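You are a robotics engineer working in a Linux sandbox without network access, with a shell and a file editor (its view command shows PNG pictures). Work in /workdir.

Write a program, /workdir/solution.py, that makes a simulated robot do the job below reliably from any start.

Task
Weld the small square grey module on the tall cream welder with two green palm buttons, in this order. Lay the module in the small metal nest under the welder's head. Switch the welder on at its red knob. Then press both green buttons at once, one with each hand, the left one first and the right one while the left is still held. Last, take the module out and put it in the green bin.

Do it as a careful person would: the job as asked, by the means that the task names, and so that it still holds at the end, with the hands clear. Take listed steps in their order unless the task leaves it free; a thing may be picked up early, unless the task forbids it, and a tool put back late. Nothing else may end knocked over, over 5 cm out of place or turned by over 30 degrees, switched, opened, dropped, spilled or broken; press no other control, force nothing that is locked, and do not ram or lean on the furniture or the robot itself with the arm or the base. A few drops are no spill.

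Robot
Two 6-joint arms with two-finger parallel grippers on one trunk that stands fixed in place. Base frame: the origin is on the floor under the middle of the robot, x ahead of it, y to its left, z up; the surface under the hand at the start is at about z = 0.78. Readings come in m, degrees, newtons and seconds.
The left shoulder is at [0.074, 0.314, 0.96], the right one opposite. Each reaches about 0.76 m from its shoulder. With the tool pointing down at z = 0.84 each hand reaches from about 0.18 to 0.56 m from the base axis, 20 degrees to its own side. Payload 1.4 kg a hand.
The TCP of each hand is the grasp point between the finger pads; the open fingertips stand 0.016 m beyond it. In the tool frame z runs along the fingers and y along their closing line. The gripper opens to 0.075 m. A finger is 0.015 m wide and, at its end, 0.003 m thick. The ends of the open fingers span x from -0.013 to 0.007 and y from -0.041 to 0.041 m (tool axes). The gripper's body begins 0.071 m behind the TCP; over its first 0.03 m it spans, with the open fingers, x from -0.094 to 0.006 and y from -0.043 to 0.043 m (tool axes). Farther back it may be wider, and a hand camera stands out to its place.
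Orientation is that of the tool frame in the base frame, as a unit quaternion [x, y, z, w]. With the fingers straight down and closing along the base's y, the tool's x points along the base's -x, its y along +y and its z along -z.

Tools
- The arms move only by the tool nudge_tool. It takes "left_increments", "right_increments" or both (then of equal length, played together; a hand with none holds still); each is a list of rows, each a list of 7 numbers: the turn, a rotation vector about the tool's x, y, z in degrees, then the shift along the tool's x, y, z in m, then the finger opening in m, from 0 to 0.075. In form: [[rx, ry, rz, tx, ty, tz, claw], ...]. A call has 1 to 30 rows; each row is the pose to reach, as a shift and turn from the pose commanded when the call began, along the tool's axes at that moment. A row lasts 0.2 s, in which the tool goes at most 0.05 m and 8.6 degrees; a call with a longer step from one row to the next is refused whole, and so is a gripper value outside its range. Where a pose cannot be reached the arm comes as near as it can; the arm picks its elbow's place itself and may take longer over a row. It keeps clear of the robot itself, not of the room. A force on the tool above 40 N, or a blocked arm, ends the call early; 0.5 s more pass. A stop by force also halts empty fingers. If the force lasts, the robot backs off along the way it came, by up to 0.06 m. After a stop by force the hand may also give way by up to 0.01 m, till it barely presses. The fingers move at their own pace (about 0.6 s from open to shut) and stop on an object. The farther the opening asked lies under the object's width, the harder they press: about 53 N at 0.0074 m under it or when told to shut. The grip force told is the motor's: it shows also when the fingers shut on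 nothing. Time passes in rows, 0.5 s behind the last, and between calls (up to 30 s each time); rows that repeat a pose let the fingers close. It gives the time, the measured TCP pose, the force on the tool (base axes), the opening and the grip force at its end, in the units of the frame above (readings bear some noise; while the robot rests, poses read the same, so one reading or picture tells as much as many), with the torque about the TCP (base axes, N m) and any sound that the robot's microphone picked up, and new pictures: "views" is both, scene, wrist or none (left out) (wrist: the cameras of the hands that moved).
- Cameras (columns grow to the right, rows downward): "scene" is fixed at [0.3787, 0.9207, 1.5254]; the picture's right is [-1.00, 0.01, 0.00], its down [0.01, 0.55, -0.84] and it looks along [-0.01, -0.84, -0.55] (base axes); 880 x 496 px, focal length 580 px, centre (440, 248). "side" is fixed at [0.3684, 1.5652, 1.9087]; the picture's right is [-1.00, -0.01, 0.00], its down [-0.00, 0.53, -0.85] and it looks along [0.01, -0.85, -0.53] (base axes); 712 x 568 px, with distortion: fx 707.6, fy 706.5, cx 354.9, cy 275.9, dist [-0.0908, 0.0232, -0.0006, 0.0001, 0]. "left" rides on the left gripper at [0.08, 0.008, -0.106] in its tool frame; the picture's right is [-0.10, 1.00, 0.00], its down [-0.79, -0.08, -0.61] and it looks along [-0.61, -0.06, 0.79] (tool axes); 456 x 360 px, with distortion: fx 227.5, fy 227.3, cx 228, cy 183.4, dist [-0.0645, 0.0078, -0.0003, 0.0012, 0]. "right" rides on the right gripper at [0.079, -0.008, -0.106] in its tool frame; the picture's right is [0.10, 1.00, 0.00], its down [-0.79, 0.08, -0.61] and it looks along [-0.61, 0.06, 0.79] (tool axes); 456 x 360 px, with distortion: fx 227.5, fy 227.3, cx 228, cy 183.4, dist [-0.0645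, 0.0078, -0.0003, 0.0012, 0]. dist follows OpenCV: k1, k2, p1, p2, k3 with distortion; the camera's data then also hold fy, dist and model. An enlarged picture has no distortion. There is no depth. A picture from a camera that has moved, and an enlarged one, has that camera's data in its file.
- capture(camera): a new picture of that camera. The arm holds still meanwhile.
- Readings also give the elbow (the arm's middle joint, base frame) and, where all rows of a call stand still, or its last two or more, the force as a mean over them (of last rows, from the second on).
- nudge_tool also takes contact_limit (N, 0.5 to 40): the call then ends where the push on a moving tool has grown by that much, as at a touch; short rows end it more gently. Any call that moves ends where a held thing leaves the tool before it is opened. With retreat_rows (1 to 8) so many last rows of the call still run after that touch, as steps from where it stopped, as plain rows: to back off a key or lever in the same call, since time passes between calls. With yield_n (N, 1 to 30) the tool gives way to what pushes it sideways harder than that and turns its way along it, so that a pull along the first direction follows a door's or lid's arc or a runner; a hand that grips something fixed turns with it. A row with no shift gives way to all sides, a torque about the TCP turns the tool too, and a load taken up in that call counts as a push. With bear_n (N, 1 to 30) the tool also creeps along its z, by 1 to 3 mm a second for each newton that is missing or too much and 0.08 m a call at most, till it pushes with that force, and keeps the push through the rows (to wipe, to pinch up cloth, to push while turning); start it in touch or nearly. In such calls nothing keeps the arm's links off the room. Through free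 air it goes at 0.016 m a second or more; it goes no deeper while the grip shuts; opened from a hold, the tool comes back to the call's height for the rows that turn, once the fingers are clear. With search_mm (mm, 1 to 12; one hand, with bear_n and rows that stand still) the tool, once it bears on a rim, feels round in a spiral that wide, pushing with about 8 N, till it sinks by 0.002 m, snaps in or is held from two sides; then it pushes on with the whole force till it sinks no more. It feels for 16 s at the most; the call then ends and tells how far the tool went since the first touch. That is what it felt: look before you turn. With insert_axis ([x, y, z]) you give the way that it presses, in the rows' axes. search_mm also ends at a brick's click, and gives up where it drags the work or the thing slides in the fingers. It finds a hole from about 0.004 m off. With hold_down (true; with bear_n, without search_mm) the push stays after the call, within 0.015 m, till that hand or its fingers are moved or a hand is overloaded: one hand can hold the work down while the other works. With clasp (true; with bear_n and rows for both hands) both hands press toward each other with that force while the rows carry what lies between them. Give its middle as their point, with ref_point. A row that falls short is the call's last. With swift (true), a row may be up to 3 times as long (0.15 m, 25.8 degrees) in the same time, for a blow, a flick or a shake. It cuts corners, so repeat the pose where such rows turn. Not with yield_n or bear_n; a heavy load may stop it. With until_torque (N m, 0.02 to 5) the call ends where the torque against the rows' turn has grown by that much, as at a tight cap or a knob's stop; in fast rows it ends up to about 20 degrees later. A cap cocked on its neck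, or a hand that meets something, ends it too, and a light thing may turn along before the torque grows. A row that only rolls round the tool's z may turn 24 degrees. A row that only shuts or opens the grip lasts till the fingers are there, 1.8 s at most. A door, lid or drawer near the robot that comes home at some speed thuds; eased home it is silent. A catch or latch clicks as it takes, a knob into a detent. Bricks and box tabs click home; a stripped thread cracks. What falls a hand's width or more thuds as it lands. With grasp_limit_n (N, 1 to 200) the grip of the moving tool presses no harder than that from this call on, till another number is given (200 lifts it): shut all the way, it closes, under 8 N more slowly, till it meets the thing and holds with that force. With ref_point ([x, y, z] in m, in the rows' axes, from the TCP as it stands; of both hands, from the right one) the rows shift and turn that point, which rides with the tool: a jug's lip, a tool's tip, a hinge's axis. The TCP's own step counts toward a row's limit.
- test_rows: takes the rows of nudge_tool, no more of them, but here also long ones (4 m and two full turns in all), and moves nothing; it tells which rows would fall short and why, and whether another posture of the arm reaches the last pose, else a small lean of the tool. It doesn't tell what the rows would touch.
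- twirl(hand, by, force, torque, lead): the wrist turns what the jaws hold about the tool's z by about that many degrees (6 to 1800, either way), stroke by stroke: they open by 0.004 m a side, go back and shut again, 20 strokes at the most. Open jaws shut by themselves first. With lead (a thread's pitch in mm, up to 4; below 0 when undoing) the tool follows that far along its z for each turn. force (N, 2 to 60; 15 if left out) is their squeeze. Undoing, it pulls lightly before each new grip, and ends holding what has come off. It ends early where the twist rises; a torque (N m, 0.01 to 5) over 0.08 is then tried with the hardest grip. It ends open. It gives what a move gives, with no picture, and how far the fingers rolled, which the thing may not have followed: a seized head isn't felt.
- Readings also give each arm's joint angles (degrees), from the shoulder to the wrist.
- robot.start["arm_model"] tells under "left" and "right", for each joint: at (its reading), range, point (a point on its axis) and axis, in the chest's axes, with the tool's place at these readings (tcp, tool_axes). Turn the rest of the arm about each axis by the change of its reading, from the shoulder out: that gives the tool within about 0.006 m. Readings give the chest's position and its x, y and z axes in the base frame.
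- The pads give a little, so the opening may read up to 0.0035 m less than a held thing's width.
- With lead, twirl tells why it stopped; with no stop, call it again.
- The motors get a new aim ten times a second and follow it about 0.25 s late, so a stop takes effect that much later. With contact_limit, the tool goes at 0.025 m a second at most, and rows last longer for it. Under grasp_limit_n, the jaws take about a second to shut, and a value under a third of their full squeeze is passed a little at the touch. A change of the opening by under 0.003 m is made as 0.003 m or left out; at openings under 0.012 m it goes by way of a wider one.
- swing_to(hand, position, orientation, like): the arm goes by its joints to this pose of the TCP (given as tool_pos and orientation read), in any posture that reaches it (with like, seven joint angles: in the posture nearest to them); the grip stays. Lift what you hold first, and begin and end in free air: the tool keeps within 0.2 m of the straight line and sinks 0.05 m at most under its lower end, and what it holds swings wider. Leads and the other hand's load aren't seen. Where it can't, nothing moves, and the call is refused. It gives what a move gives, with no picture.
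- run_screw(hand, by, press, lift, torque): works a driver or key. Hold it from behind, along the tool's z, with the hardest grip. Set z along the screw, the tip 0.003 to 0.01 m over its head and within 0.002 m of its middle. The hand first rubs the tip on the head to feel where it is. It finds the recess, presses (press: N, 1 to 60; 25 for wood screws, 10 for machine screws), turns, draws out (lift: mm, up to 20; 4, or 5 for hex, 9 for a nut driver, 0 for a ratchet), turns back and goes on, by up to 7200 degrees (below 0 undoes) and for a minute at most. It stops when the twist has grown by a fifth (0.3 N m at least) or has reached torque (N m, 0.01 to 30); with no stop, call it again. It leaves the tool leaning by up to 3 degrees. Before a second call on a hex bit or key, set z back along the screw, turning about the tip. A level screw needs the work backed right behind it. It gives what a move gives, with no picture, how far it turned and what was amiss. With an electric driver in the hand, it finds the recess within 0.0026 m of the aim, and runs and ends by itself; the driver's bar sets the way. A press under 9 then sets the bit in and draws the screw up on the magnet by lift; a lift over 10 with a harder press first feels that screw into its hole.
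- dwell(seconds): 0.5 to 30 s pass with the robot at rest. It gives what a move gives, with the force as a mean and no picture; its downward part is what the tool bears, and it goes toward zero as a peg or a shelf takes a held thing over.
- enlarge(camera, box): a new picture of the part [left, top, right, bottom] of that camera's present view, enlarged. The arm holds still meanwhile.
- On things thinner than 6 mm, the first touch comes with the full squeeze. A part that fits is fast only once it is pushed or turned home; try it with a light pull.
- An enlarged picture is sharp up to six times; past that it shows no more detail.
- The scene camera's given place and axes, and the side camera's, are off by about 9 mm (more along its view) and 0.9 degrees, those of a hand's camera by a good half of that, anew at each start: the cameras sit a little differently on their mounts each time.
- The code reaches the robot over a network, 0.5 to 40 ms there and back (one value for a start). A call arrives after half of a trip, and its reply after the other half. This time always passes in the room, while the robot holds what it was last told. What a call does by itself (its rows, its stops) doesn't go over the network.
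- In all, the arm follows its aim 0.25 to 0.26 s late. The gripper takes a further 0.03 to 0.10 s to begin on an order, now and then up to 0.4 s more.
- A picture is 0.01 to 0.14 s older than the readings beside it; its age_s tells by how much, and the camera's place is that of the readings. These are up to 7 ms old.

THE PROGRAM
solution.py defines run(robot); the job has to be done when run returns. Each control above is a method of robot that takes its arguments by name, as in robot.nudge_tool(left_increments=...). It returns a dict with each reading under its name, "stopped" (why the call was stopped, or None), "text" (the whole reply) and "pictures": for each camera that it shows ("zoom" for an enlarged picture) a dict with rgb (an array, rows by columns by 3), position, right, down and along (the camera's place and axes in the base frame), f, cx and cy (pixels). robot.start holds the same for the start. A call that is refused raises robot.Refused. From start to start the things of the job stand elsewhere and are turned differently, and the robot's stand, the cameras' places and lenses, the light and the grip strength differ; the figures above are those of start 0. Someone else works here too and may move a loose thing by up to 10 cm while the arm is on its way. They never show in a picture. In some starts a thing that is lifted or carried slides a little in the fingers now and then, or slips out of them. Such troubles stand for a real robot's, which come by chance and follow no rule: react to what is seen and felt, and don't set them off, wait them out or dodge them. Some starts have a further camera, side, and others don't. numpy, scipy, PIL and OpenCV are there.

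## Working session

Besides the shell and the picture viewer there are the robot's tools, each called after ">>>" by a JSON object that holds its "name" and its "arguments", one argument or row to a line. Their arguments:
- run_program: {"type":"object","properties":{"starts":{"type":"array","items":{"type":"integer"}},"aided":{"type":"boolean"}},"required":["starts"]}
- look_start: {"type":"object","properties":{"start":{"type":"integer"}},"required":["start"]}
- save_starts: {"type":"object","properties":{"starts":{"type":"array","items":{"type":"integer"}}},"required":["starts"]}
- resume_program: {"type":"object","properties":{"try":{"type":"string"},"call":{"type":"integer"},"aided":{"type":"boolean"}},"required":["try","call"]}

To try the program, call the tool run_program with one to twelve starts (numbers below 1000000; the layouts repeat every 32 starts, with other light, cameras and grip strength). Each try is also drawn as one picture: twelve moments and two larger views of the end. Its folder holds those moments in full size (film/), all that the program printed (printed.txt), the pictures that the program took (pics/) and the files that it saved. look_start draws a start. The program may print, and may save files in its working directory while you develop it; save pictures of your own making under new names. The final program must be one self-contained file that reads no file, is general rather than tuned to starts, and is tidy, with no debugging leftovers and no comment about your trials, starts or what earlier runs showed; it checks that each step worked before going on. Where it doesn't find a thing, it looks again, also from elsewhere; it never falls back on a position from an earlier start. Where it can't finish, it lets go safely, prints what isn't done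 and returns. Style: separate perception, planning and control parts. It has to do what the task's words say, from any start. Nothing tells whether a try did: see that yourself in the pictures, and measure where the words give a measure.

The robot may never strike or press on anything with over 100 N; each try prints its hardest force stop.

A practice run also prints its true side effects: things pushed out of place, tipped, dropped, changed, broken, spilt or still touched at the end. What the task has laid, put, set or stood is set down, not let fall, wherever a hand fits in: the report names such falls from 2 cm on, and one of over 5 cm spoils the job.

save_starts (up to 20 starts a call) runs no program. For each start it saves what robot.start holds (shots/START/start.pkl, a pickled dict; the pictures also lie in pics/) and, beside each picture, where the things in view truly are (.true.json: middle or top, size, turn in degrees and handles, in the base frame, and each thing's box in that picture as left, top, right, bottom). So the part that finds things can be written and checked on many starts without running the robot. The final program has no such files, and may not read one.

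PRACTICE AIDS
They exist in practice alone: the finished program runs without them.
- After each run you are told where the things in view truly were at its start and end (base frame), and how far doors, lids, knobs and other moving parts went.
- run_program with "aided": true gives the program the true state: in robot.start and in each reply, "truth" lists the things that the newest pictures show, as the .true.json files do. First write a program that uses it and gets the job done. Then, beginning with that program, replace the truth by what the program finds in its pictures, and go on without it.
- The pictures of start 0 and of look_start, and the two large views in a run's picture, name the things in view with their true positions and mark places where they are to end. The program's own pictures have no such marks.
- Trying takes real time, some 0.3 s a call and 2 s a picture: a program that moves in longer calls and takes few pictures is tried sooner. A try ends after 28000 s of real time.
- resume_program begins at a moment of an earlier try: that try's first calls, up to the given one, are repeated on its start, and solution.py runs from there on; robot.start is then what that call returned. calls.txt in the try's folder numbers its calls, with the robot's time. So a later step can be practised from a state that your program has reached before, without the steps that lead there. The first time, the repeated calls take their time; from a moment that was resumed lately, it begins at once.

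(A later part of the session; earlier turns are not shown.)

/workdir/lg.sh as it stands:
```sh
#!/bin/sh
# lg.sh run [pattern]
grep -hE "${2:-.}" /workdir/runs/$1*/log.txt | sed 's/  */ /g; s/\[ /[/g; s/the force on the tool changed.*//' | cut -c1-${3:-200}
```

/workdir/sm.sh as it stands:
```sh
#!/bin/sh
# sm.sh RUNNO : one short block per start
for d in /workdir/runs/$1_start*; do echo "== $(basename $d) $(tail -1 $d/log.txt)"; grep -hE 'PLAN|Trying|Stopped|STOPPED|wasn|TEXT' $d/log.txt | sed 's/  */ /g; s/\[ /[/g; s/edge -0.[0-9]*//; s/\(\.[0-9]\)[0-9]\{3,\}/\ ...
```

>>> {"name": "run_program", "arguments": {
  "starts": [43,45,48,51,58,59,62,63],
  "aided": true
}}

```text
start 43: the program ran to its end; ended at 254 s after 176 calls; force stops 0; side effects: none; picture: runs/035_start43/film.png
truly, at the start (base frame, m): switch module middle [0.512, 0.144, 0.79], turned 52.0 degrees; ultrasonic welder nest top [0.64, 0.1, 0.825], turned -90.0 degrees; ultrasonic welder power switch middle [0.589, 0.1, 1.07], turned to -0.0 degrees (shut 0.0, open 90.0); ultrasonic welder left palm button middle [0.59, 0.215, 0.822], slid to -0.0 (shut 0.0, open 0.004); ultrasonic welder right palm button middle [0.59, -0.015, 0.822], slid to -0.0 (shut 0.0, open 0.004); parts bin middle [0.61, -0.287, 0.81], turned 25.0 degrees; insulating tape middle [0.54, 0.417, 0.789], turned 0.0 degrees; ultrasonic welder tool middle [0.64, 0.1, 0.91], slid to -0.0 (shut 0.0, open 0.012); ultrasonic welder ram middle [0.64, 0.1, 1.008], slid to -0.0 (shut 0.0, open 0.06); cross screwdriver middle [0.6, -0.63, 0.795], turned 15.0 degrees
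truly, at the end (base frame, m): switch module middle [0.6, -0.292, 0.794], turned 40.0 degrees; ultrasonic welder nest top [0.64, 0.1, 0.825], turned -90.0 degrees; ultrasonic welder power switch middle [0.589, 0.1, 1.07], turned to 90.0 degrees (shut 0.0, open 90.0); ultrasonic welder left palm button middle [0.59, 0.215, 0.822], slid to -0.0 (shut 0.0, open 0.004); ultrasonic welder right palm button middle [0.59, -0.015, 0.822], slid to -0.0 (shut 0.0, open 0.004); parts bin middle [0.61, -0.287, 0.81], turned 25.0 degrees; insulating tape middle [0.54, 0.417, 0.789], turned 0.0 degrees; cross screwdriver middle [0.6, -0.63, 0.795], turned 15.0 degrees
truly, parts that move: ultrasonic welder power switch turns from 0 (shut) to 90 (open) degrees: -0 at the start, -0 to 90 on the way, 90 at the end; ultrasonic welder left palm button slides from 0 (shut) to 4 (open) mm: -0 at the start, -0 to 4 on the way, -0 at the end; ultrasonic welder right palm button slides from 0 (shut) to 4 (open) mm: -0 at the start, -0 to 4 on the way, -0 at the end; ultrasonic welder tool slides from 0 (shut) to 12 (open) mm: -0 at the start, -0 to 6.8 on the way, -0 at the end; ultrasonic welder ram slides from 0 (shut) to 60 (open) mm: -0 at the start, -0 to 60 on the way, -0 at the end; screw station power switch turns from 0 (shut) to 90 (open) degrees: -0 at the start, -0 to -0 on the way, -0 at the end
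Done: lay the module in the nest.
Done: switch the welder on.
Done: press both green buttons.
Done: put the module in the green bin.

start 45: the program ran to its end; ended at 269 s after 185 calls; force stops 0; side effects: none; picture: runs/035_start45/film.png
truly, at the start (base frame, m): switch module middle [0.484, 0.338, 0.79], turned -50.0 degrees; ultrasonic welder nest top [0.64, 0.05, 0.825], turned -90.0 degrees; ultrasonic welder power switch middle [0.589, 0.05, 1.07], turned to -0.0 degrees (shut 0.0, open 90.0); ultrasonic welder left palm button middle [0.59, 0.165, 0.822], slid to -0.0 (shut 0.0, open 0.004); ultrasonic welder right palm button middle [0.59, -0.065, 0.822], slid to -0.0 (shut 0.0, open 0.004); parts bin middle [0.618, -0.267, 0.81], turned -170.0 degrees; insulating tape middle [0.54, 0.473, 0.789], turned 0.0 degrees; ultrasonic welder tool middle [0.64, 0.05, 0.91], slid to -0.0 (shut 0.0, open 0.012); ultrasonic welder ram middle [0.64, 0.05, 1.008], slid to -0.0 (shut 0.0, open 0.06); cross screwdriver middle [0.6, -0.68, 0.795], turned 15.0 degrees
truly, at the end (base frame, m): switch module middle [0.573, -0.276, 0.794], turned -80.0 degrees; ultrasonic welder nest top [0.64, 0.05, 0.825], turned -90.0 degrees; ultrasonic welder power switch middle [0.589, 0.05, 1.07], turned to 90.0 degrees (shut 0.0, open 90.0); ultrasonic welder left palm button middle [0.59, 0.165, 0.822], slid to -0.0 (shut 0.0, open 0.004); ultrasonic welder right palm button middle [0.59, -0.065, 0.822], slid to -0.0 (shut 0.0, open 0.004); parts bin middle [0.618, -0.267, 0.81], turned -170.0 degrees; insulating tape middle [0.54, 0.473, 0.789], turned 0.0 degrees
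truly, parts that move: ultrasonic welder power switch turns from 0 (shut) to 90 (open) degrees: -0 at the start, -0 to 90 on the way, 90 at the end; ultrasonic welder left palm button slides from 0 (shut) to 4 (open) mm: -0 at the start, -0 to 4 on the way, -0 at the end; ultrasonic welder right palm button slides from 0 (shut) to 4 (open) mm: -0 at the start, -0 to 4 on the way, -0 at the end; ultrasonic welder tool slides from 0 (shut) to 12 (open) mm: -0 at the start, -0 to 6.8 on the way, -0 at the end; ultrasonic welder ram slides from 0 (shut) to 60 (open) mm: -0 at the start, -0 to 60 on the way, -0 at the end; screw station power switch turns from 0 (shut) to 90 (open) degrees: -0 at the start, -0 to -0 on the way, -0 at the end
Done: lay the module in the nest.
Done: switch the welder on.
Done: press both green buttons.
Done: put the module in the green bin.

start 48: the program ran to its end; ended at 460 s after 334 calls; force stops 0; side effects: none; picture: runs/035_start48/film.png
truly, at the start (base frame, m): switch module middle [0.564, 0.29, 0.79], turned 49.0 degrees; ultrasonic welder nest top [0.64, -0.05, 0.825], turned -90.0 degrees; ultrasonic welder power switch middle [0.589, -0.05, 1.07], turned to -0.0 degrees (shut 0.0, open 90.0); ultrasonic welder left palm button middle [0.59, 0.065, 0.822], slid to -0.0 (shut 0.0, open 0.004); ultrasonic welder right palm button middle [0.59, -0.165, 0.822], slid to -0.0 (shut 0.0, open 0.004); parts bin middle [0.66, -0.33, 0.81], turned -80.0 degrees; insulating tape middle [0.671, 0.31, 0.789], turned 0.0 degrees; ultrasonic welder tool middle [0.64, -0.05, 0.91], slid to -0.0 (shut 0.0, open 0.012); ultrasonic welder ram middle [0.64, -0.05, 1.008], slid to -0.0 (shut 0.0, open 0.06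)
truly, at the end (base frame, m): switch module middle [0.664, -0.316, 0.794], turned 9.0 degrees; ultrasonic welder nest top [0.64, -0.05, 0.825], turned -90.0 degrees; ultrasonic welder power switch middle [0.589, -0.05, 1.07], turned to 90.0 degrees (shut 0.0, open 90.0); ultrasonic welder left palm button middle [0.59, 0.065, 0.822], slid to -0.0 (shut 0.0, open 0.004); ultrasonic welder right palm button middle [0.59, -0.165, 0.822], slid to -0.0 (shut 0.0, open 0.004); parts bin middle [0.66, -0.33, 0.81], turned -80.0 degrees; insulating tape middle [0.671, 0.31, 0.789], turned 0.0 degrees
truly, parts that move: ultrasonic welder power switch turns from 0 (shut) to 90 (open) degrees: -0 at the start, -0 to 90 on the way, 90 at the end; ultrasonic welder left palm button slides from 0 (shut) to 4 (open) mm: -0 at the start, -0 to 3.3 on the way, -0 at the end; ultrasonic welder right palm button slides from 0 (shut) to 4 (open) mm: -0 at the start, -0 to 4 on the way, -0 at the end; ultrasonic welder tool slides from 0 (shut) to 12 (open) mm: -0 at the start, -0 to -0 on the way, -0 at the end; ultrasonic welder ram slides from 0 (shut) to 60 (open) mm: -0 at the start, -0 to 17.3 on the way, -0 at the end
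Done: lay the module in the nest.
Done: switch the welder on.
Done: press both green buttons.
Trying again: something is in the way under the module.
Done: put the module in the green bin.

start 51: the program ran to its end; ended at 257 s after 181 calls; force stops 0; side effects: none; picture: runs/035_start51/film.png
truly, at the start (base frame, m): switch module middle [0.492, 0.266, 0.79], turned 147.0 degrees; ultrasonic welder nest top [0.64, 0.0, 0.825], turned -90.0 degrees; ultrasonic welder power switch middle [0.589, 0.0, 1.07], turned to -0.0 degrees (shut 0.0, open 90.0); ultrasonic welder left palm button middle [0.59, 0.115, 0.822], slid to -0.0 (shut 0.0, open 0.004); ultrasonic welder right palm button middle [0.59, -0.115, 0.822], slid to -0.0 (shut 0.0, open 0.004); parts bin middle [0.558, -0.319, 0.81], turned 16.0 degrees; insulating tape middle [0.627, 0.36, 0.789], turned 0.0 degrees; ultrasonic welder tool middle [0.64, 0.0, 0.91], slid to -0.0 (shut 0.0, open 0.012); ultrasonic welder ram middle [0.64, 0.0, 1.008], slid to -0.0 (shut 0.0, open 0.06)
truly, at the end (base frame, m): switch module middle [0.562, -0.321, 0.794], turned 136.0 degrees; ultrasonic welder nest top [0.64, 0.0, 0.825], turned -90.0 degrees; ultrasonic welder power switch middle [0.589, 0.0, 1.07], turned to 90.0 degrees (shut 0.0, open 90.0); ultrasonic welder left palm button middle [0.59, 0.115, 0.822], slid to -0.0 (shut 0.0, open 0.004); ultrasonic welder right palm button middle [0.59, -0.115, 0.822], slid to -0.0 (shut 0.0, open 0.004); parts bin middle [0.558, -0.319, 0.81], turned 16.0 degrees; insulating tape middle [0.627, 0.36, 0.789], turned 0.0 degrees
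truly, parts that move: ultrasonic welder power switch turns from 0 (shut) to 90 (open) degrees: -0 at the start, -0 to 90 on the way, 90 at the end; ultrasonic welder left palm button slides from 0 (shut) to 4 (open) mm: -0 at the start, -0 to 4 on the way, -0 at the end; ultrasonic welder right palm button slides from 0 (shut) to 4 (open) mm: -0 at the start, -0 to 4 on the way, -0 at the end; ultrasonic welder tool slides from 0 (shut) to 12 (open) mm: -0 at the start, -0 to 6.8 on the way, -0 at the end; ultrasonic welder ram slides from 0 (shut) to 60 (open) mm: -0 at the start, -0 to 60 on the way, -0 at the end
Done: lay the module in the nest.
Done: switch the welder on.
Done: press both green buttons.
Done: put the module in the green bin.

start 58: the program ran to its end; ended at 292 s after 211 calls; force stops 0; side effects: none; picture: runs/035_start58/film.png
truly, at the start (base frame, m): switch module middle [0.533, 0.321, 0.79], turned 74.0 degrees; ultrasonic welder nest top [0.59, 0.05, 0.825], turned -90.0 degrees; ultrasonic welder power switch middle [0.539, 0.05, 1.07], turned to -0.0 degrees (shut 0.0, open 90.0); ultrasonic welder left palm button middle [0.54, 0.165, 0.822], slid to -0.0 (shut 0.0, open 0.004); ultrasonic welder right palm button middle [0.54, -0.065, 0.822], slid to -0.0 (shut 0.0, open 0.004); parts bin middle [0.577, -0.37, 0.81], turned -159.0 degrees; insulating tape middle [0.576, 0.41, 0.789], turned 0.0 degrees; ultrasonic welder tool middle [0.59, 0.05, 0.91], slid to -0.0 (shut 0.0, open 0.012); ultrasonic welder ram middle [0.59, 0.05, 1.008], slid to -0.0 (shut 0.0, open 0.06); cross screwdriver middle [0.55, -0.68, 0.795], turned 15.0 degrees
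truly, at the end (base frame, m): switch module middle [0.569, -0.375, 0.794], turned -39.0 degrees; ultrasonic welder nest top [0.59, 0.05, 0.825], turned -90.0 degrees; ultrasonic welder power switch middle [0.539, 0.05, 1.07], turned to 89.9 degrees (shut 0.0, open 90.0); ultrasonic welder left palm button middle [0.54, 0.165, 0.822], slid to -0.0 (shut 0.0, open 0.004); ultrasonic welder right palm button middle [0.54, -0.065, 0.822], slid to -0.0 (shut 0.0, open 0.004); parts bin middle [0.577, -0.37, 0.81], turned -159.0 degrees; insulating tape middle [0.576, 0.41, 0.789], turned 0.0 degrees; cross screwdriver middle [0.55, -0.68, 0.795], turned 15.0 degrees
truly, parts that move: ultrasonic welder power switch turns from 0 (shut) to 90 (open) degrees: -0 at the start, -0 to 90 on the way, 89.9 at the end; ultrasonic welder left palm button slides from 0 (shut) to 4 (open) mm: -0 at the start, -0 to 4 on the way, -0 at the end; ultrasonic welder right palm button slides from 0 (shut) to 4 (open) mm: -0 at the start, -0 to 4 on the way, -0 at the end; ultrasonic welder tool slides from 0 (shut) to 12 (open) mm: -0 at the start, -0 to -0 on the way, -0 at the end; ultrasonic welder ram slides from 0 (shut) to 60 (open) mm: -0 at the start, -0 to 34.2 on the way, -0 at the end; screw station power switch turns from 0 (shut) to 90 (open) degrees: -0 at the start, -0 to -0 on the way, -0 at the end
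Done: lay the module in the nest.
Done: switch the welder on.
Done: press both green buttons.
Done: put the module in the green bin.

start 59: the program ran to its end; ended at 302 s after 208 calls; force stops 0; side effects: none; picture: runs/035_start59/film.png
truly, at the start (base frame, m): switch module middle [0.526, 0.054, 0.79], turned -6.0 degrees; ultrasonic welder nest top [0.69, 0.0, 0.825], turned -90.0 degrees; ultrasonic welder power switch middle [0.639, 0.0, 1.07], turned to -0.0 degrees (shut 0.0, open 90.0); ultrasonic welder left palm button middle [0.64, 0.115, 0.822], slid to -0.0 (shut 0.0, open 0.004); ultrasonic welder right palm button middle [0.64, -0.115, 0.822], slid to -0.0 (shut 0.0, open 0.004); parts bin middle [0.613, -0.473, 0.81], turned 98.0 degrees; insulating tape middle [0.59, 0.242, 0.789], turned 0.0 degrees; ultrasonic welder tool middle [0.69, 0.0, 0.91], slid to -0.0 (shut 0.0, open 0.012); ultrasonic welder ram middle [0.69, 0.0, 1.008], slid to -0.0 (shut 0.0, open 0.06)
truly, at the end (base frame, m): switch module middle [0.631, -0.469, 0.794], turned 10.0 degrees; ultrasonic welder nest top [0.69, 0.0, 0.825], turned -90.0 degrees; ultrasonic welder power switch middle [0.639, 0.0, 1.07], turned to 90.0 degrees (shut 0.0, open 90.0); ultrasonic welder left palm button middle [0.64, 0.115, 0.822], slid to -0.0 (shut 0.0, open 0.004); ultrasonic welder right palm button middle [0.64, -0.115, 0.822], slid to -0.0 (shut 0.0, open 0.004); parts bin middle [0.613, -0.473, 0.81], turned 98.0 degrees; insulating tape middle [0.59, 0.242, 0.789], turned 0.0 degrees
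truly, parts that move: ultrasonic welder power switch turns from 0 (shut) to 90 (open) degrees: -0 at the start, -0 to 90 on the way, 90 at the end; ultrasonic welder left palm button slides from 0 (shut) to 4 (open) mm: -0 at the start, -0 to 4 on the way, -0 at the end; ultrasonic welder right palm button slides from 0 (shut) to 4 (open) mm: -0 at the start, -0 to 3.9 on the way, -0 at the end; ultrasonic welder tool slides from 0 (shut) to 12 (open) mm: -0 at the start, -0 to 6.8 on the way, -0 at the end; ultrasonic welder ram slides from 0 (shut) to 60 (open) mm: -0 at the start, -0 to 60 on the way, -0 at the end; screw station power switch turns from 0 (shut) to 90 (open) degrees: -0 at the start, -0 to -0 on the way, -0 at the end
Done: lay the module in the nest.
Done: switch the welder on.
Done: press both green buttons.
Trying again: the right hand's camera didn't make out the welder.
Done: put the module in the green bin.

start 62: the program ran to its end; ended at 315 s after 226 calls; force stops 0; side effects: none; picture: runs/035_start62/film.png
truly, at the start (base frame, m): switch module middle [0.634, 0.369, 0.79], turned -82.0 degrees; ultrasonic welder nest top [0.69, 0.05, 0.825], turned -90.0 degrees; ultrasonic welder power switch middle [0.639, 0.05, 1.07], turned to -0.0 degrees (shut 0.0, open 90.0); ultrasonic welder left palm button middle [0.64, 0.165, 0.822], slid to -0.0 (shut 0.0, open 0.004); ultrasonic welder right palm button middle [0.64, -0.065, 0.822], slid to -0.0 (shut 0.0, open 0.004); parts bin middle [0.663, -0.263, 0.81], turned 143.0 degrees; ultrasonic welder tool middle [0.69, 0.05, 0.91], slid to -0.0 (shut 0.0, open 0.012); insulating tape middle [0.752, 0.41, 0.789], turned 0.0 degrees; ultrasonic welder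 ram middle [0.69, 0.05, 1.008], slid to -0.0 (shut 0.0, open 0.06)
truly, at the end (base frame, m): switch module middle [0.67, -0.254, 0.794], turned -52.0 degrees; ultrasonic welder nest top [0.69, 0.05, 0.825], turned -90.0 degrees; ultrasonic welder power switch middle [0.639, 0.05, 1.07], turned to 89.7 degrees (shut 0.0, open 90.0); ultrasonic welder left palm button middle [0.64, 0.165, 0.822], slid to -0.0 (shut 0.0, open 0.004); ultrasonic welder right palm button middle [0.64, -0.065, 0.822], slid to -0.0 (shut 0.0, open 0.004); parts bin middle [0.663, -0.263, 0.81], turned 143.0 degrees
truly, parts that move: ultrasonic welder power switch turns from 0 (shut) to 90 (open) degrees: -0 at the start, -0 to 90 on the way, 89.7 at the end; ultrasonic welder left palm button slides from 0 (shut) to 4 (open) mm: -0 at the start, -0 to 4 on the way, -0 at the end; ultrasonic welder right palm button slides from 0 (shut) to 4 (open) mm: -0 at the start, -0 to 4 on the way, -0 at the end; ultrasonic welder tool slides from 0 (shut) to 12 (open) mm: -0 at the start, -0 to -0 on the way, -0 at the end; ultrasonic welder ram slides from 0 (shut) to 60 (open) mm: -0 at the start, -0 to -0 on the way, -0 at the end
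Done: lay the module in the nest.
Done: switch the welder on.
Done: press both green buttons.
Trying again: the module isn't where it was.
Done: put the module in the green bin.

start 63: the program ran to its end; ended at 285 s after 203 calls; force stops 0; side effects: none; picture: runs/035_start63/film.png
truly, at the start (base frame, m): switch module middle [0.535, 0.379, 0.79], turned -112.0 degrees; ultrasonic welder nest top [0.59, 0.1, 0.825], turned -90.0 degrees; ultrasonic welder power switch middle [0.539, 0.1, 1.07], turned to -0.0 degrees (shut 0.0, open 90.0); ultrasonic welder left palm button middle [0.54, 0.215, 0.822], slid to -0.0 (shut 0.0, open 0.004); ultrasonic welder right palm button middle [0.54, -0.015, 0.822], slid to -0.0 (shut 0.0, open 0.004); parts bin middle [0.533, -0.238, 0.81], turned 179.0 degrees; insulating tape middle [0.596, 0.46, 0.789], turned 0.0 degrees; cross screwdriver middle [0.55, -0.63, 0.795], turned 15.0 degrees; ultrasonic welder tool middle [0.59, 0.1, 0.91], slid to -0.0 (shut 0.0, open 0.012)
truly, at the end (base frame, m): switch module middle [0.488, -0.238, 0.794], turned 179.0 degrees; ultrasonic welder nest top [0.59, 0.1, 0.825], turned -90.0 degrees; ultrasonic welder power switch middle [0.539, 0.1, 1.07], turned to 90.0 degrees (shut 0.0, open 90.0); ultrasonic welder left palm button middle [0.54, 0.215, 0.822], slid to -0.0 (shut 0.0, open 0.004); ultrasonic welder right palm button middle [0.54, -0.015, 0.822], slid to -0.0 (shut 0.0, open 0.004); parts bin middle [0.533, -0.238, 0.81], turned 179.0 degrees; insulating tape middle [0.596, 0.46, 0.789], turned 0.0 degrees; cross screwdriver middle [0.55, -0.63, 0.795], turned 15.0 degrees; screw station power switch middle [0.547, -0.685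, 0.825], turned to -0.0 degrees (shut 0.0, open 90.0); ultrasonic welder ram middle [0.59, 0.1, 1.008], slid to -0.0 (shut 0.0, open 0.06); ultrasonic welder tool middle [0.59, 0.1, 0.91], slid to -0.0 (shut 0.0, open 0.012)
truly, parts that move: ultrasonic welder power switch turns from 0 (shut) to 90 (open) degrees: -0 at the start, -0 to 90 on the way, 90 at the end; ultrasonic welder left palm button slides from 0 (shut) to 4 (open) mm: -0 at the start, -0 to 4 on the way, -0 at the end; ultrasonic welder right palm button slides from 0 (shut) to 4 (open) mm: -0 at the start, -0 to 4 on the way, -0 at the end; ultrasonic welder tool slides from 0 (shut) to 12 (open) mm: -0 at the start, -0 to -0 on the way, -0 at the end; ultrasonic welder ram slides from 0 (shut) to 60 (open) mm: -0 at the start, -0 to -0 on the way, -0 at the end; screw station power switch turns from 0 (shut) to 90 (open) degrees: -0 at the start, -0 to -0 on the way, -0 at the end
Done: lay the module in the nest.
Done: switch the welder on.
Done: press both green buttons.
Done: put the module in the green bin.
```

```bash
cd /workdir; ./sm.sh 035 | grep -E '==|click|thud' | cut -c1-120 | paste -sd' ' | sed 's/== /\n/g' | cut -c1-220; echo; n=$(./lg.sh 035_start48 'Trying' | sed 's/\[\([0-9]*\).*/\1/'); ./lg.sh 035_start48 . 200 | awk -F'[][ ]' -v n=$n '$2>=n-22 && $2<=n' | grep -v correct; echo; n=$(./lg.sh 035_start59 'Trying' | sed 's/\[\([0-9]*\).*/\1/'); ./lg.sh 035_start59 . 160 | awk -F'[][ ]' -v n=$n '$2>=n-16 && $2<=n'; echo;  n=$(./lg.sh 035_start62 'Trying' | sed 's/\[\([0-9]*\).*/\1/'); ./lg.sh 035_start62 'fit_face' 160 | awk -F'[][ ]' -v n=$n '$2>=n-16 && $2<=n'
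```

```text
035_start43 [176   254] END cpu 24.965165926 [78 98] click; [103 140] click; [107 143] click, thud;  
035_start45 [185   269] END cpu 23.722341006 [81 106] click; [106 149] click; [112 154] thud; [114 156] click;  
035_start48 [334   460] END cpu 38.309679515 [188 236] click; [209 274] click; [217 280] thud, click;  
035_start51 [181   258] END cpu 24.871808702 [80 102] click; [103 142] click; [109 147] thud, click;  
035_start58 [211   292] END cpu 29.019044098 [104 130] click; [129 170] click; [137 176] thud, click;  
035_start59 [208   302] END cpu 33.648091272 [78 96] click; [102 138] click; [106 142] click, thud; [108 143] click;  
035_start62 [226   315] END cpu 33.534454443 [102 124] click;  [127 167] click; [133 172] click, thud;  
035_start63 [203   284] END cpu 27.456965818 [99 127] click; [124 166] click; [130 170] thud; [134 173] click; 

[252 339] reach<draw_back right read+ [1.9 2.3 37.5] miss [2.5 1.5 -0. ]
[253 340] opening right 0.075 -> 0.075
[254 342] visit<inspect_module right read+ [-42.5 -13.1 43.3] miss [0.3 -0. 0.5]
[257 343] f41 fit_welder sup 0.78 n 145 [0.7 -5.7 3.6 -1. -0.5 -0.6]
[257 343] f42 fit_face_up sup 0.94 n 525 at [-142.7 -41.6 -42.9] 0.7 tilt 0.6 err [-0.7 -1.6 2.1] 0.7 true [-142. -40. -45.] 0.0 tilt 0
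[257 343] PLAN right tilt 40 yaw 1 -> [17.4 -274.7 -41. ] 9 cost 1.1 edge -0.20599999999999996 room 40.599999999999994 20.0
[258 349] visit<<genexpr> right read+ [41. 7.7 -35.3] miss [0.3 0.4 0.6]
[261 350] f43 fit_welder sup 0.84 n 140 [-0.8 1.4 -1.5 -1.2 0.1 0.3]
[261 350] f44 fit_face_up sup 0.97 n 577 at [-142.9 -40.5 -44.1] 0.3 tilt 0.6 err [-0.9 -0.5 0.9] 0.3 true [-142. -40. -45.] 0.0 tilt 0
[262 352] reach<take right read+ [-1.2 1.9 -0.9] miss [-0.2 0.2 -0.6]
[265 355] feel right short 1.4 miss [0.3 1.1 1.4] rot [-0.2 -0.4 0.1] TRUE [-142. -40. -45.] yaw 0 tilt 0
[266 356] opening right 0.0 -> 0.0512
[267 358] reach<draw_back right read+ [-1.8 -1.2 36.2] miss [-1.8 -0.8 0.1]
[268 362] go<over_bin right read+ [160. -232. 50.3] miss [-0.5 1.5 6. ]
[270 363] f45 fit_bin sup 1.00 n 194 at [23.6 -271.6 -47.8] 10.1 tilt 0.3 err [3.6 8.4 -2.8] 0.1 true [20. -280. -45.] 10.0 tilt 0
[271 365] reach<set_down right read+ [4.6 10. -1.9] miss [-0.3 -0.4 4.4]
[274 368] feel right short 72.8 miss [3.7 -0. 72.7] rot [0.1 -1. -0.3] TRUE [21. -270. 27.] yaw 10 tilt 1
[274 368] PRINT Trying again: something is in the way under the module.

[118 161] visit<inspect_module left read+ [-55.7 -94.5 79.1] miss [1.6 -0.5 -3.3]
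[121 162] f24 fit_welder sup 0.71 n 323 [-1.4 -2.6 1.2 -0.1 0.1 -0.4]
[121 162] f25 fit_face_up sup 0.91 n 445 at [-2.7 -0.7 1.8] -0.0 tilt 0.6 err [-0.7 0.3 1.8] -0.0 true [-2. -1. 0.] 0.0 tilt 0
[121 162] PLAN right tilt 67 yaw -0 -> [-133. -240. -45.] -0 cost 3.1 edge -0.20599999999999996 room 12.3 27.5
[122 171] go<rest left read+ [-255.7 380.7 12.4] miss [-0.1 0.5 -1.3]
[123 175] go<face_nest right read+ [265.6 384.3 -136.8] miss [1.4 -0.9 1.5]
[126 176] f26 fit_welder sup 0.46 n 421 [-0.8 0.2 4.2 1.1 -0.7 -0.2]
[127 178] go<face_nest right read+ [-21.4 -1. 16.6] miss [0.1 -1.8 -1.6]
[130 178] f27 fit_welder sup 0.46 n 406 [1.8 3.1 5.7 2.5 -0.4 -0. ]
[131 180] go<face_nest right read+ [-19.4 0.8 21.4] miss [0.7 -0.9 -0. ]
[134 181] f28 fit_welder sup 0.40 n 422 [-0.1 3.9 3.5 2.5 -0.3 0. ]
[134 181] PRINT Trying again: the right hand's camera didn't make out the welder.

[173 228] f30 fit_face_up sup 0.93 n 504 at [-129. -80. -42.2] -0.4 tilt 0.8 err [-0. 1. 2.8] -0.4 true [-129. -81. -45.] 0.0 tilt 0
[178 243] f32 fit_face_up sup 0.22 n 564 at [-138.4 -77. -47.1] -0.4 tilt 2.0 err [13.6 -88. -2.1] -0.4 true [-152. 11. -45.] 0.0 tilt 0
[182 246] f34 fit_face_up sup 0.21 n 551 at [-135. -82.8 -47.2] -0.2 tilt 0.1 err [17. -93.8 -2.2] -0.2 true [-152. 11. -45.] 0.0 tilt 0
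[186 248] f36 fit_face_up sup 0.20 n 520 at [-139. -85.9 -41.7] 0.3 tilt 0.2 err [13. -96.9 3.3] 0.3 true [-152. 11. -45.] 0.0 tilt 0
```

```bash
cd /workdir; ls; wc -l src/*.py; cat build.sh; cat src/i_job.py
```

```text
__pycache__
ba.py
build.sh
debug.py
dev.py
dump.py
e1.py
e2.py
e3.py
e4.py
e5.py
e6.py
exp.py
geo.py
geo2.py
geo3.py
geo4.py
geo5.py
lg.sh
lib.py
mont.py
old
pics
runs
shots
slips.py
sm.sh
solution.py
src
start0
sub.py
t1.py
t10.py
t11.py
t12.py
t13.py
t14.py
t15.py
t16.py
t17.py
t18.py
t19.py
t2.py
t20.py
t21.py
t22.py
t23.py
t24.py
t25.py
t26.py
t27.py
t3.py
t30.py
t31.py
t32.py
t33.py
t34.py
t35.py
t36.py
t37.py
t38.py
t39.py
t4.py
t40.py
t41.py
t42.py
t43.py
t44.py
t45.py
t46.py
t47.py
t48.py
t49.py
t5.py
t6.py
t7.py
t8.py
t9.py
tmp
x1.py
x2.py
x3.py
x4.py
x5.py
x6.py
  104 src/a_geom.py
  182 src/b_model.py
  253 src/c_fit.py
  219 src/d_find.py
   98 src/e_kin.py
  384 src/f_plan.py
  178 src/g_hand.py
  216 src/h_look.py
  342 src/i_job.py
 1976 total
#!/bin/sh
cd /workdir; if [ "$1" = final ]; then cat src/*.py > solution.py; else cat src/*.py debug.py $1 > solution.py; fi; python3 -m py_compile solution.py


# ---------------------------------------------------------------- control: handling the module

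GRIP_NEWTONS = 45.0
MOST_TRANSFERS = 12
NEST_AIM, NEST_PLAY = 0.004, 0.0075
CLOSE_BY, PUSH_DRIFT = 0.03, 0.003


def tie_to_welder(scene, hand):
    """Correct a hand's calibration by a close look at the welder; tells whether it showed."""
    return register(scene, hand, hand.look(apply(scene.welder, box((-0.07, 0.04), (-0.135, 0.135), (-0.01, 0.12)))))


def face_nest(scene, hand, pose):
    """Go to a pose before the nest, and tie the hand to the welder there or else from a little higher."""
    for rise in (0, 0.02, 0.04):
        go(scene, hand, shifted(pose, [-rise, 0, rise]))
        if tie_to_welder(scene, hand):
            return hand.move([pose], SLOW) if rise else None
    raise Trouble(f"the {hand.side} hand's camera didn't make out the welder")


def hover(scene, transfer):
    """Bring the open hand near the module for a last look; returns the module's frame as it shows then.

    The flattest grips bring the camera down to the table, so for them the module is seen from a steeper pose.
    """
    hand, stance, flat = transfer.hand, scene.stance, tilt_of(transfer.grip) > max(FREE_TILTS) + 1
    make_room(scene, hand)
    if flat and scene.on_welder(transfer.source):
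        face_nest(scene, hand, scene.approach(transfer.source, transfer.grip)[0])
        return transfer.source
    pose = scene.approach(transfer.source, FREE_GRIPS[-1] if flat else transfer.grip)[0]
    poses = [pose, shifted(pose, [-0.02, 0, 0.03]), *scene.viewpoints(hand, transfer.source[:3, 3], NEAR)[:1]]
    if not any(measure_module(scene, hand) for _ in visit(scene, hand, poses)):
        raise Trouble("the module isn't where it was")
    source = min(quarter_turns(scene.module, 180), key=lambda turn: gap_between(turn, transfer.source)[1])
    if scene.stance != stance or np.any(np.greater(gap_between(source, transfer.source), (0.012, 10))):
        raise Trouble("the module has been moved")
    if gap_between(hand.pose, pose)[0] > 0.05:
        go(scene, hand, scene.approach(source, transfer.grip)[0])
    elif flat:
        hand.move(scene.approach(source, transfer.grip)[:1], SLOW)
    if flat:
        tie_to_welder(scene, hand)
    return source


def take(scene, transfer):
    """Grip the module and lift it."""
    hand, source = transfer.hand, hover(scene, transfer)
    *above, down = scene.approach(source, transfer.grip)
    hand.reach(above)
    if hand.feel(down) > 0.007:
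        raise Trouble("the fingers met something on their way down")
    hand.set_opening(0.0, grasp_limit_n=GRIP_NEWTONS)
    if hand.width > HELD_WIDTHS[1]:
        hand.set_opening(WIDE_OPEN)
        hand.reach([shifted(hand.pose, [0, 0, 0.004])])
        hand.set_opening(0.0, grasp_limit_n=GRIP_NEWTONS)
    if not hand.holds():
        raise Trouble("the fingers didn't shut on the module")
    ahead, _, height = (inverse(source) @ hand.pose)[:3, 3]
    hand.carry(frame([ahead, 0, height], transfer.grip[:3, :3]))
    above = scene.approach(source, hand.grip)[:-1]
    draw_back(hand, above[-1:] if gap_between(source, transfer.target)[0] < CLOSE_BY / 2 else above)


def draw_back(hand, above):
    hand.reach(above[-1:], 0.005)
    if len(above) > 1:
        hand.move(above[:1], SLOW)


def lower(hand, pose):
    """Lower the held module till it stands on something, which should be at pose; tells how far off the hand is.

    The soft arm slides away from its shoulder as it pushes down, so it aims a little short.
    """
    away = pose[:2, 3] - hand.arm.points[0][:2]
    for depth in (0.006, 0.013, 0.025, 0.04):
        if hand.feel(shifted(pose, [*-PUSH_DRIFT * away / np.linalg.norm(away), -depth])) > 0.0035:
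            return hand.pose[:3, 3] - pose[:3, 3]
    raise Trouble("there is nothing under the module")


def release(scene, hand):
    hand.relax()
    scene.module, scene.fallen = scene.laid(hand.pose @ inverse(hand.grip)), False
    hand.set_opening(RELEASE_OPENING)
    hand.carry(None)


def set_down(scene, hand, spot, tolerance):
    """Stand the held module within tolerance of spot, let go and draw back."""
    *above, down = scene.approach(spot, hand.grip)
    hand.reach(above[-1:], min(tolerance, 0.004))
    miss = lower(hand, down)
    for _ in range(2):
        if np.linalg.norm(miss[:2]) > tolerance + 0.001:
            hand.relax()
            hand.reach([shifted(down, [0, 0, miss[2] + 0.008])])
            miss = lower(hand, down)
    if miss[2] > 0.015:
        raise Trouble("something is in the way under the module")
    release(scene, hand)
    draw_back(hand, [shifted(pose, [*miss[:2], max(miss[2], 0)]) for pose in above])
    hand.set_opening(WIDE_OPEN)


def over_bin(scene, hand, spot):
    """Bring the held module over spot in the bin, or over a new one if the bin has been moved; returns the spot."""
    for _ in range(4):
        go(scene, hand, scene.approach(spot, hand.grip)[0])
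        before = scene.bin
        find_bin_again(scene, hand)
        spot = scene.bin @ inverse(before) @ spot
        if gap_between(hand.pose, scene.approach(spot, hand.grip)[0])[0] < 0.02 and scene.in_bin(spot):
            return spot
        spot = next(iter(plan_putting(scene, hand, bin_spots(scene))), None)
        if spot is None:
            break
    raise Trouble("the bin is out of reach with this grip")


def put(scene, hand, spot):
    """Carry the held module to spot and leave it there."""
    if scene.on_welder(spot) and gap_between(hand.pose, spot @ hand.grip)[0] < CLOSE_BY:
        return set_down(scene, hand, spot, 0.002)
    if scene.on_welder(spot):
        face_nest(scene, hand, scene.approach(spot, hand.grip)[0])
        return set_down(scene, hand, spot, 0.002)
    if scene.in_bin(spot):
        return set_down(scene, hand, over_bin(scene, hand, spot), 0.008)
    go(scene, hand, scene.approach(spot, hand.grip)[0])
    set_down(scene, hand, spot, 0.008)


def park(scene, hand):
    """Set the held module down at a free place on the table or, failing that, right where it is."""
    hand.relax()
    with contextlib.suppress(Trouble):
        here = scene.laid(hand.pose @ inverse(hand.grip))
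        *above, _ = scene.approach(here, hand.grip)
        if scene.on_welder(here) or hand.pose[2, 3] < above[-1][2, 3]:
            draw_back(hand, above)
    for spot in plan_parking(scene, hand)[:12:4]:
        with contextlib.suppress(Trouble):
            if hand.carrying():
                hand.relax()
                put(scene, hand, spot)
    with contextlib.suppress(Trouble):
        if hand.carrying():
            lower(hand, scene.laid(hand.pose @ inverse(hand.grip)) @ hand.grip)
            release(scene, hand)


def let_go(scene, hand):
    """After trouble: set the module down if it is still held, and raise the open hand."""
    if hand.carrying():
        park(scene, hand)
    if hand.grip is not None:
        scene.module = scene.laid(hand.pose @ inverse(hand.grip))
        scene.fallen = scene.ever_fallen = True
        hand.carry(None)
    hand.relax()
    hand.set_opening(WIDE_OPEN)
    hand.play([shifted(hand.aim, [0, 0, 0.012])])


def bring(scene, spots, grips, stances, arrived):
    """Take the module to one of spots(), in one of the stances, till arrived(tries) is seen to hold.

    A module that fell into place is taken up and set down again, if there is room for that.
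    """
    for tries in range(MOST_TRANSFERS):
        if arrived(tries) and not scene.fallen:
            break
        transfer = plan_transfer(scene, spots(), grips) if scene.stance in stances else plan_righting(scene)
        if transfer is None:
            break
        try:
            take(scene, transfer)
            put(scene, transfer.hand, transfer.target)
            scene.stance, scene.failures = transfer.end_stance, []
            inspect_module(scene, transfer.hand)
        except Trouble as trouble:
            print(f"Trying again: {trouble}.")
            scene.failures.append(transfer.kind())
            let_go(scene, transfer.hand)
            search_anew(scene)
            inspect_module(scene)
    if not arrived(MOST_TRANSFERS):
        raise Trouble("the module couldn't be brought there")


def load_nest(scene):
    search(scene)
    inspect_module(scene)
    bring(scene, lambda: [scene.welder], NEST_GRIPS, (FACE_UP,),
          lambda tries: scene.in_nest(scene.module, min(NEST_AIM + 0.0005 * max(tries - 2, 0), NEST_PLAY)))


def unload_nest(scene):
    inspect_module(scene)
    bring(scene, lambda: bin_spots(scene), FREE_GRIPS, (FACE_UP, FACE_DOWN), lambda _: scene.in_bin(scene.module))


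# ---------------------------------------------------------------- control: working the welder

BAR_WIDTHS = (0.005, 0.02)
PUSHES = (2, 2, 2, 2.5, 2.5, 3, 3, 4, 4, 4)


def is_on(scene, hand, pose):
    """Look at the welder's front from before the knob, which pose grips, and note whether the welder is on."""
    for back in (0, 0, 0.03, 0.06):
        go(scene, hand, pose @ frame((0, 0, -KNOB_HOVER - back)))
        before = hand.pose
        sight = hand.look(apply(scene.welder, KNOB + box((0, 0.025), (-0.04, 0.04), (-0.04, 0.11))))
        if register(scene, hand, sight, search=7) and gap_between(before, hand.pose)[0] < 0.012:
            scene.knob = KNOB_ON if display_lit(sight, scene.welder) else 0.0
            return scene.knob == KNOB_ON
    raise Trouble("the knob wasn't made out")


def turn_knob(hand, pose, start, end):
    """Take the knob's bar at pose with the fingers rolled by start, roll them to end, let go and draw back."""
    hand.reach([pose @ frame((0, 0, -0.025))])
    there = hand.feel(pose) < 0.007
    straight = hand.aim
    if there:
        hand.roll(start)
        hand.set_opening(0.0, grasp_limit_n=GRIP_NEWTONS)
        if BAR_WIDTHS[0] < hand.width < BAR_WIDTHS[1]:
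            hand.roll(end - start)
        hand.set_opening(KNOB_OPENING)
    back = frame((0, 0, -KNOB_HOVER))
    hand.play(in_steps([hand.aim, hand.aim @ back], *SLOW) + [straight @ back])


def switch_on(scene):
    hand, pose = plan_turn(scene)
    turns = [(0, KNOB_ON + 3), (0, KNOB_ON + 7), (60, KNOB_ON + 7)]
    make_room(scene, hand)
    hand.set_opening(KNOB_OPENING)
    while not is_on(scene, hand, pose):
        if not turns:
            raise Trouble("the welder's display stays dark")
        turn_knob(hand, pose, *turns.pop(0))
    rest(scene, [hand])
    hand.set_opening(WIDE_OPEN)


def poise(scene, hand):
    """Bring a hand's shut fingertips close over its button; returns the pose in which they will touch it."""
    pose = plan_press(scene, hand)
    if pose is None:
        raise Trouble(f"the {hand.side} button is out of reach")
    go(scene, hand, shifted(pose, [0, 0, BUTTON_HOVER]) @ frame((0, 0, -0.03)))
    register(scene, hand, hand.look(apply(scene.welder, BUTTONS[hand.side] + box(*[(-0.03, 0.03)] * 2, (-0.02, 0)))))
    hand.set_opening(0.0, grasp_limit_n=20)
    hand.reach([shifted(pose, [0, 0, 0.012])], 0.004)
    return pose


def hold_button(hand, pose):
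    """Push harder till the button clicks, then one step more, which keeps it down; tells all that was heard."""
    hand.feel(pose)
    heard = hand.heard
    for newtons in PUSHES:
        clicked = "click" in heard
        stopped = hand.push_down(pose, newtons)
        heard += hand.heard
        if clicked or stopped or hand.pose[2, 3] < pose[2, 3] - 0.016:
            break
    return heard


def press_buttons(scene):
    """Hold the left button and press the right one; the thud of the welder's head tells that it has welded."""
    left, right = scene.hands["left"], scene.hands["right"]
    for _ in range(3):
        poses = {hand: poise(scene, hand) for hand in (left, right)}
        above = {hand: shifted(hand.aim, [0, 0, 0.02]) for hand in poses}
        held = "click" in hold_button(left, poses[left])
        welded = held and "thud" in hold_button(right, poses[right]) + right.wait(1.5)
        for hand in (right, left):
            hand.play(in_steps([hand.aim, above[hand]], *SLOW))
            hand.move([hand.pose @ frame((0, 0, -0.05))])
            hand.set_opening(WIDE_OPEN)
        if welded:
            return
        switch_on(scene)
    raise Trouble("the welder's head wasn't heard to come down")


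# ---------------------------------------------------------------- the job

STEPS = (("lay the module in the nest", load_nest), ("switch the welder on", switch_on),
         ("press both green buttons", press_buttons), ("put the module in the green bin", unload_nest))


def recover(scene):
    """Empty both hands, draw them back and take stock of the workplace anew."""
    for hand in scene.hands.values():
        let_go(scene, hand)
        rest(scene, [hand])
    for hand in scene.hands.values():
        face_welder(scene, hand)
    search_anew(scene)


def carry_out(scene, step):
    for _ in range(2):
        try:
            return step(scene)
        except (Trouble, scene.hands["left"].robot.Refused) as trouble:
            print(f"Beginning the step again: {trouble}.")
            recover(scene)
    return step(scene)


def run(robot):
    hands = {side: Hand(robot, side) for side in ("left", "right")}
    steps, scene = list(STEPS), None
    try:
        scene = find_welder(robot, hands)
        while steps:
            carry_out(scene, steps[0][1])
            print(f"Done: {steps.pop(0)[0]}.")
    except (Trouble, robot.Refused) as trouble:
        print(f"Stopped: {trouble}. Not done: {'; '.join(name for name, _ in steps)}.")
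    for hand in hands.values() if scene is not None else ():
        try:
            if steps:
                let_go(scene, hand)
            rest(scene, [hand])
        except (Trouble, robot.Refused) as trouble:
            print(f"The {hand.side} hand wasn't drawn back: {trouble}.")
```

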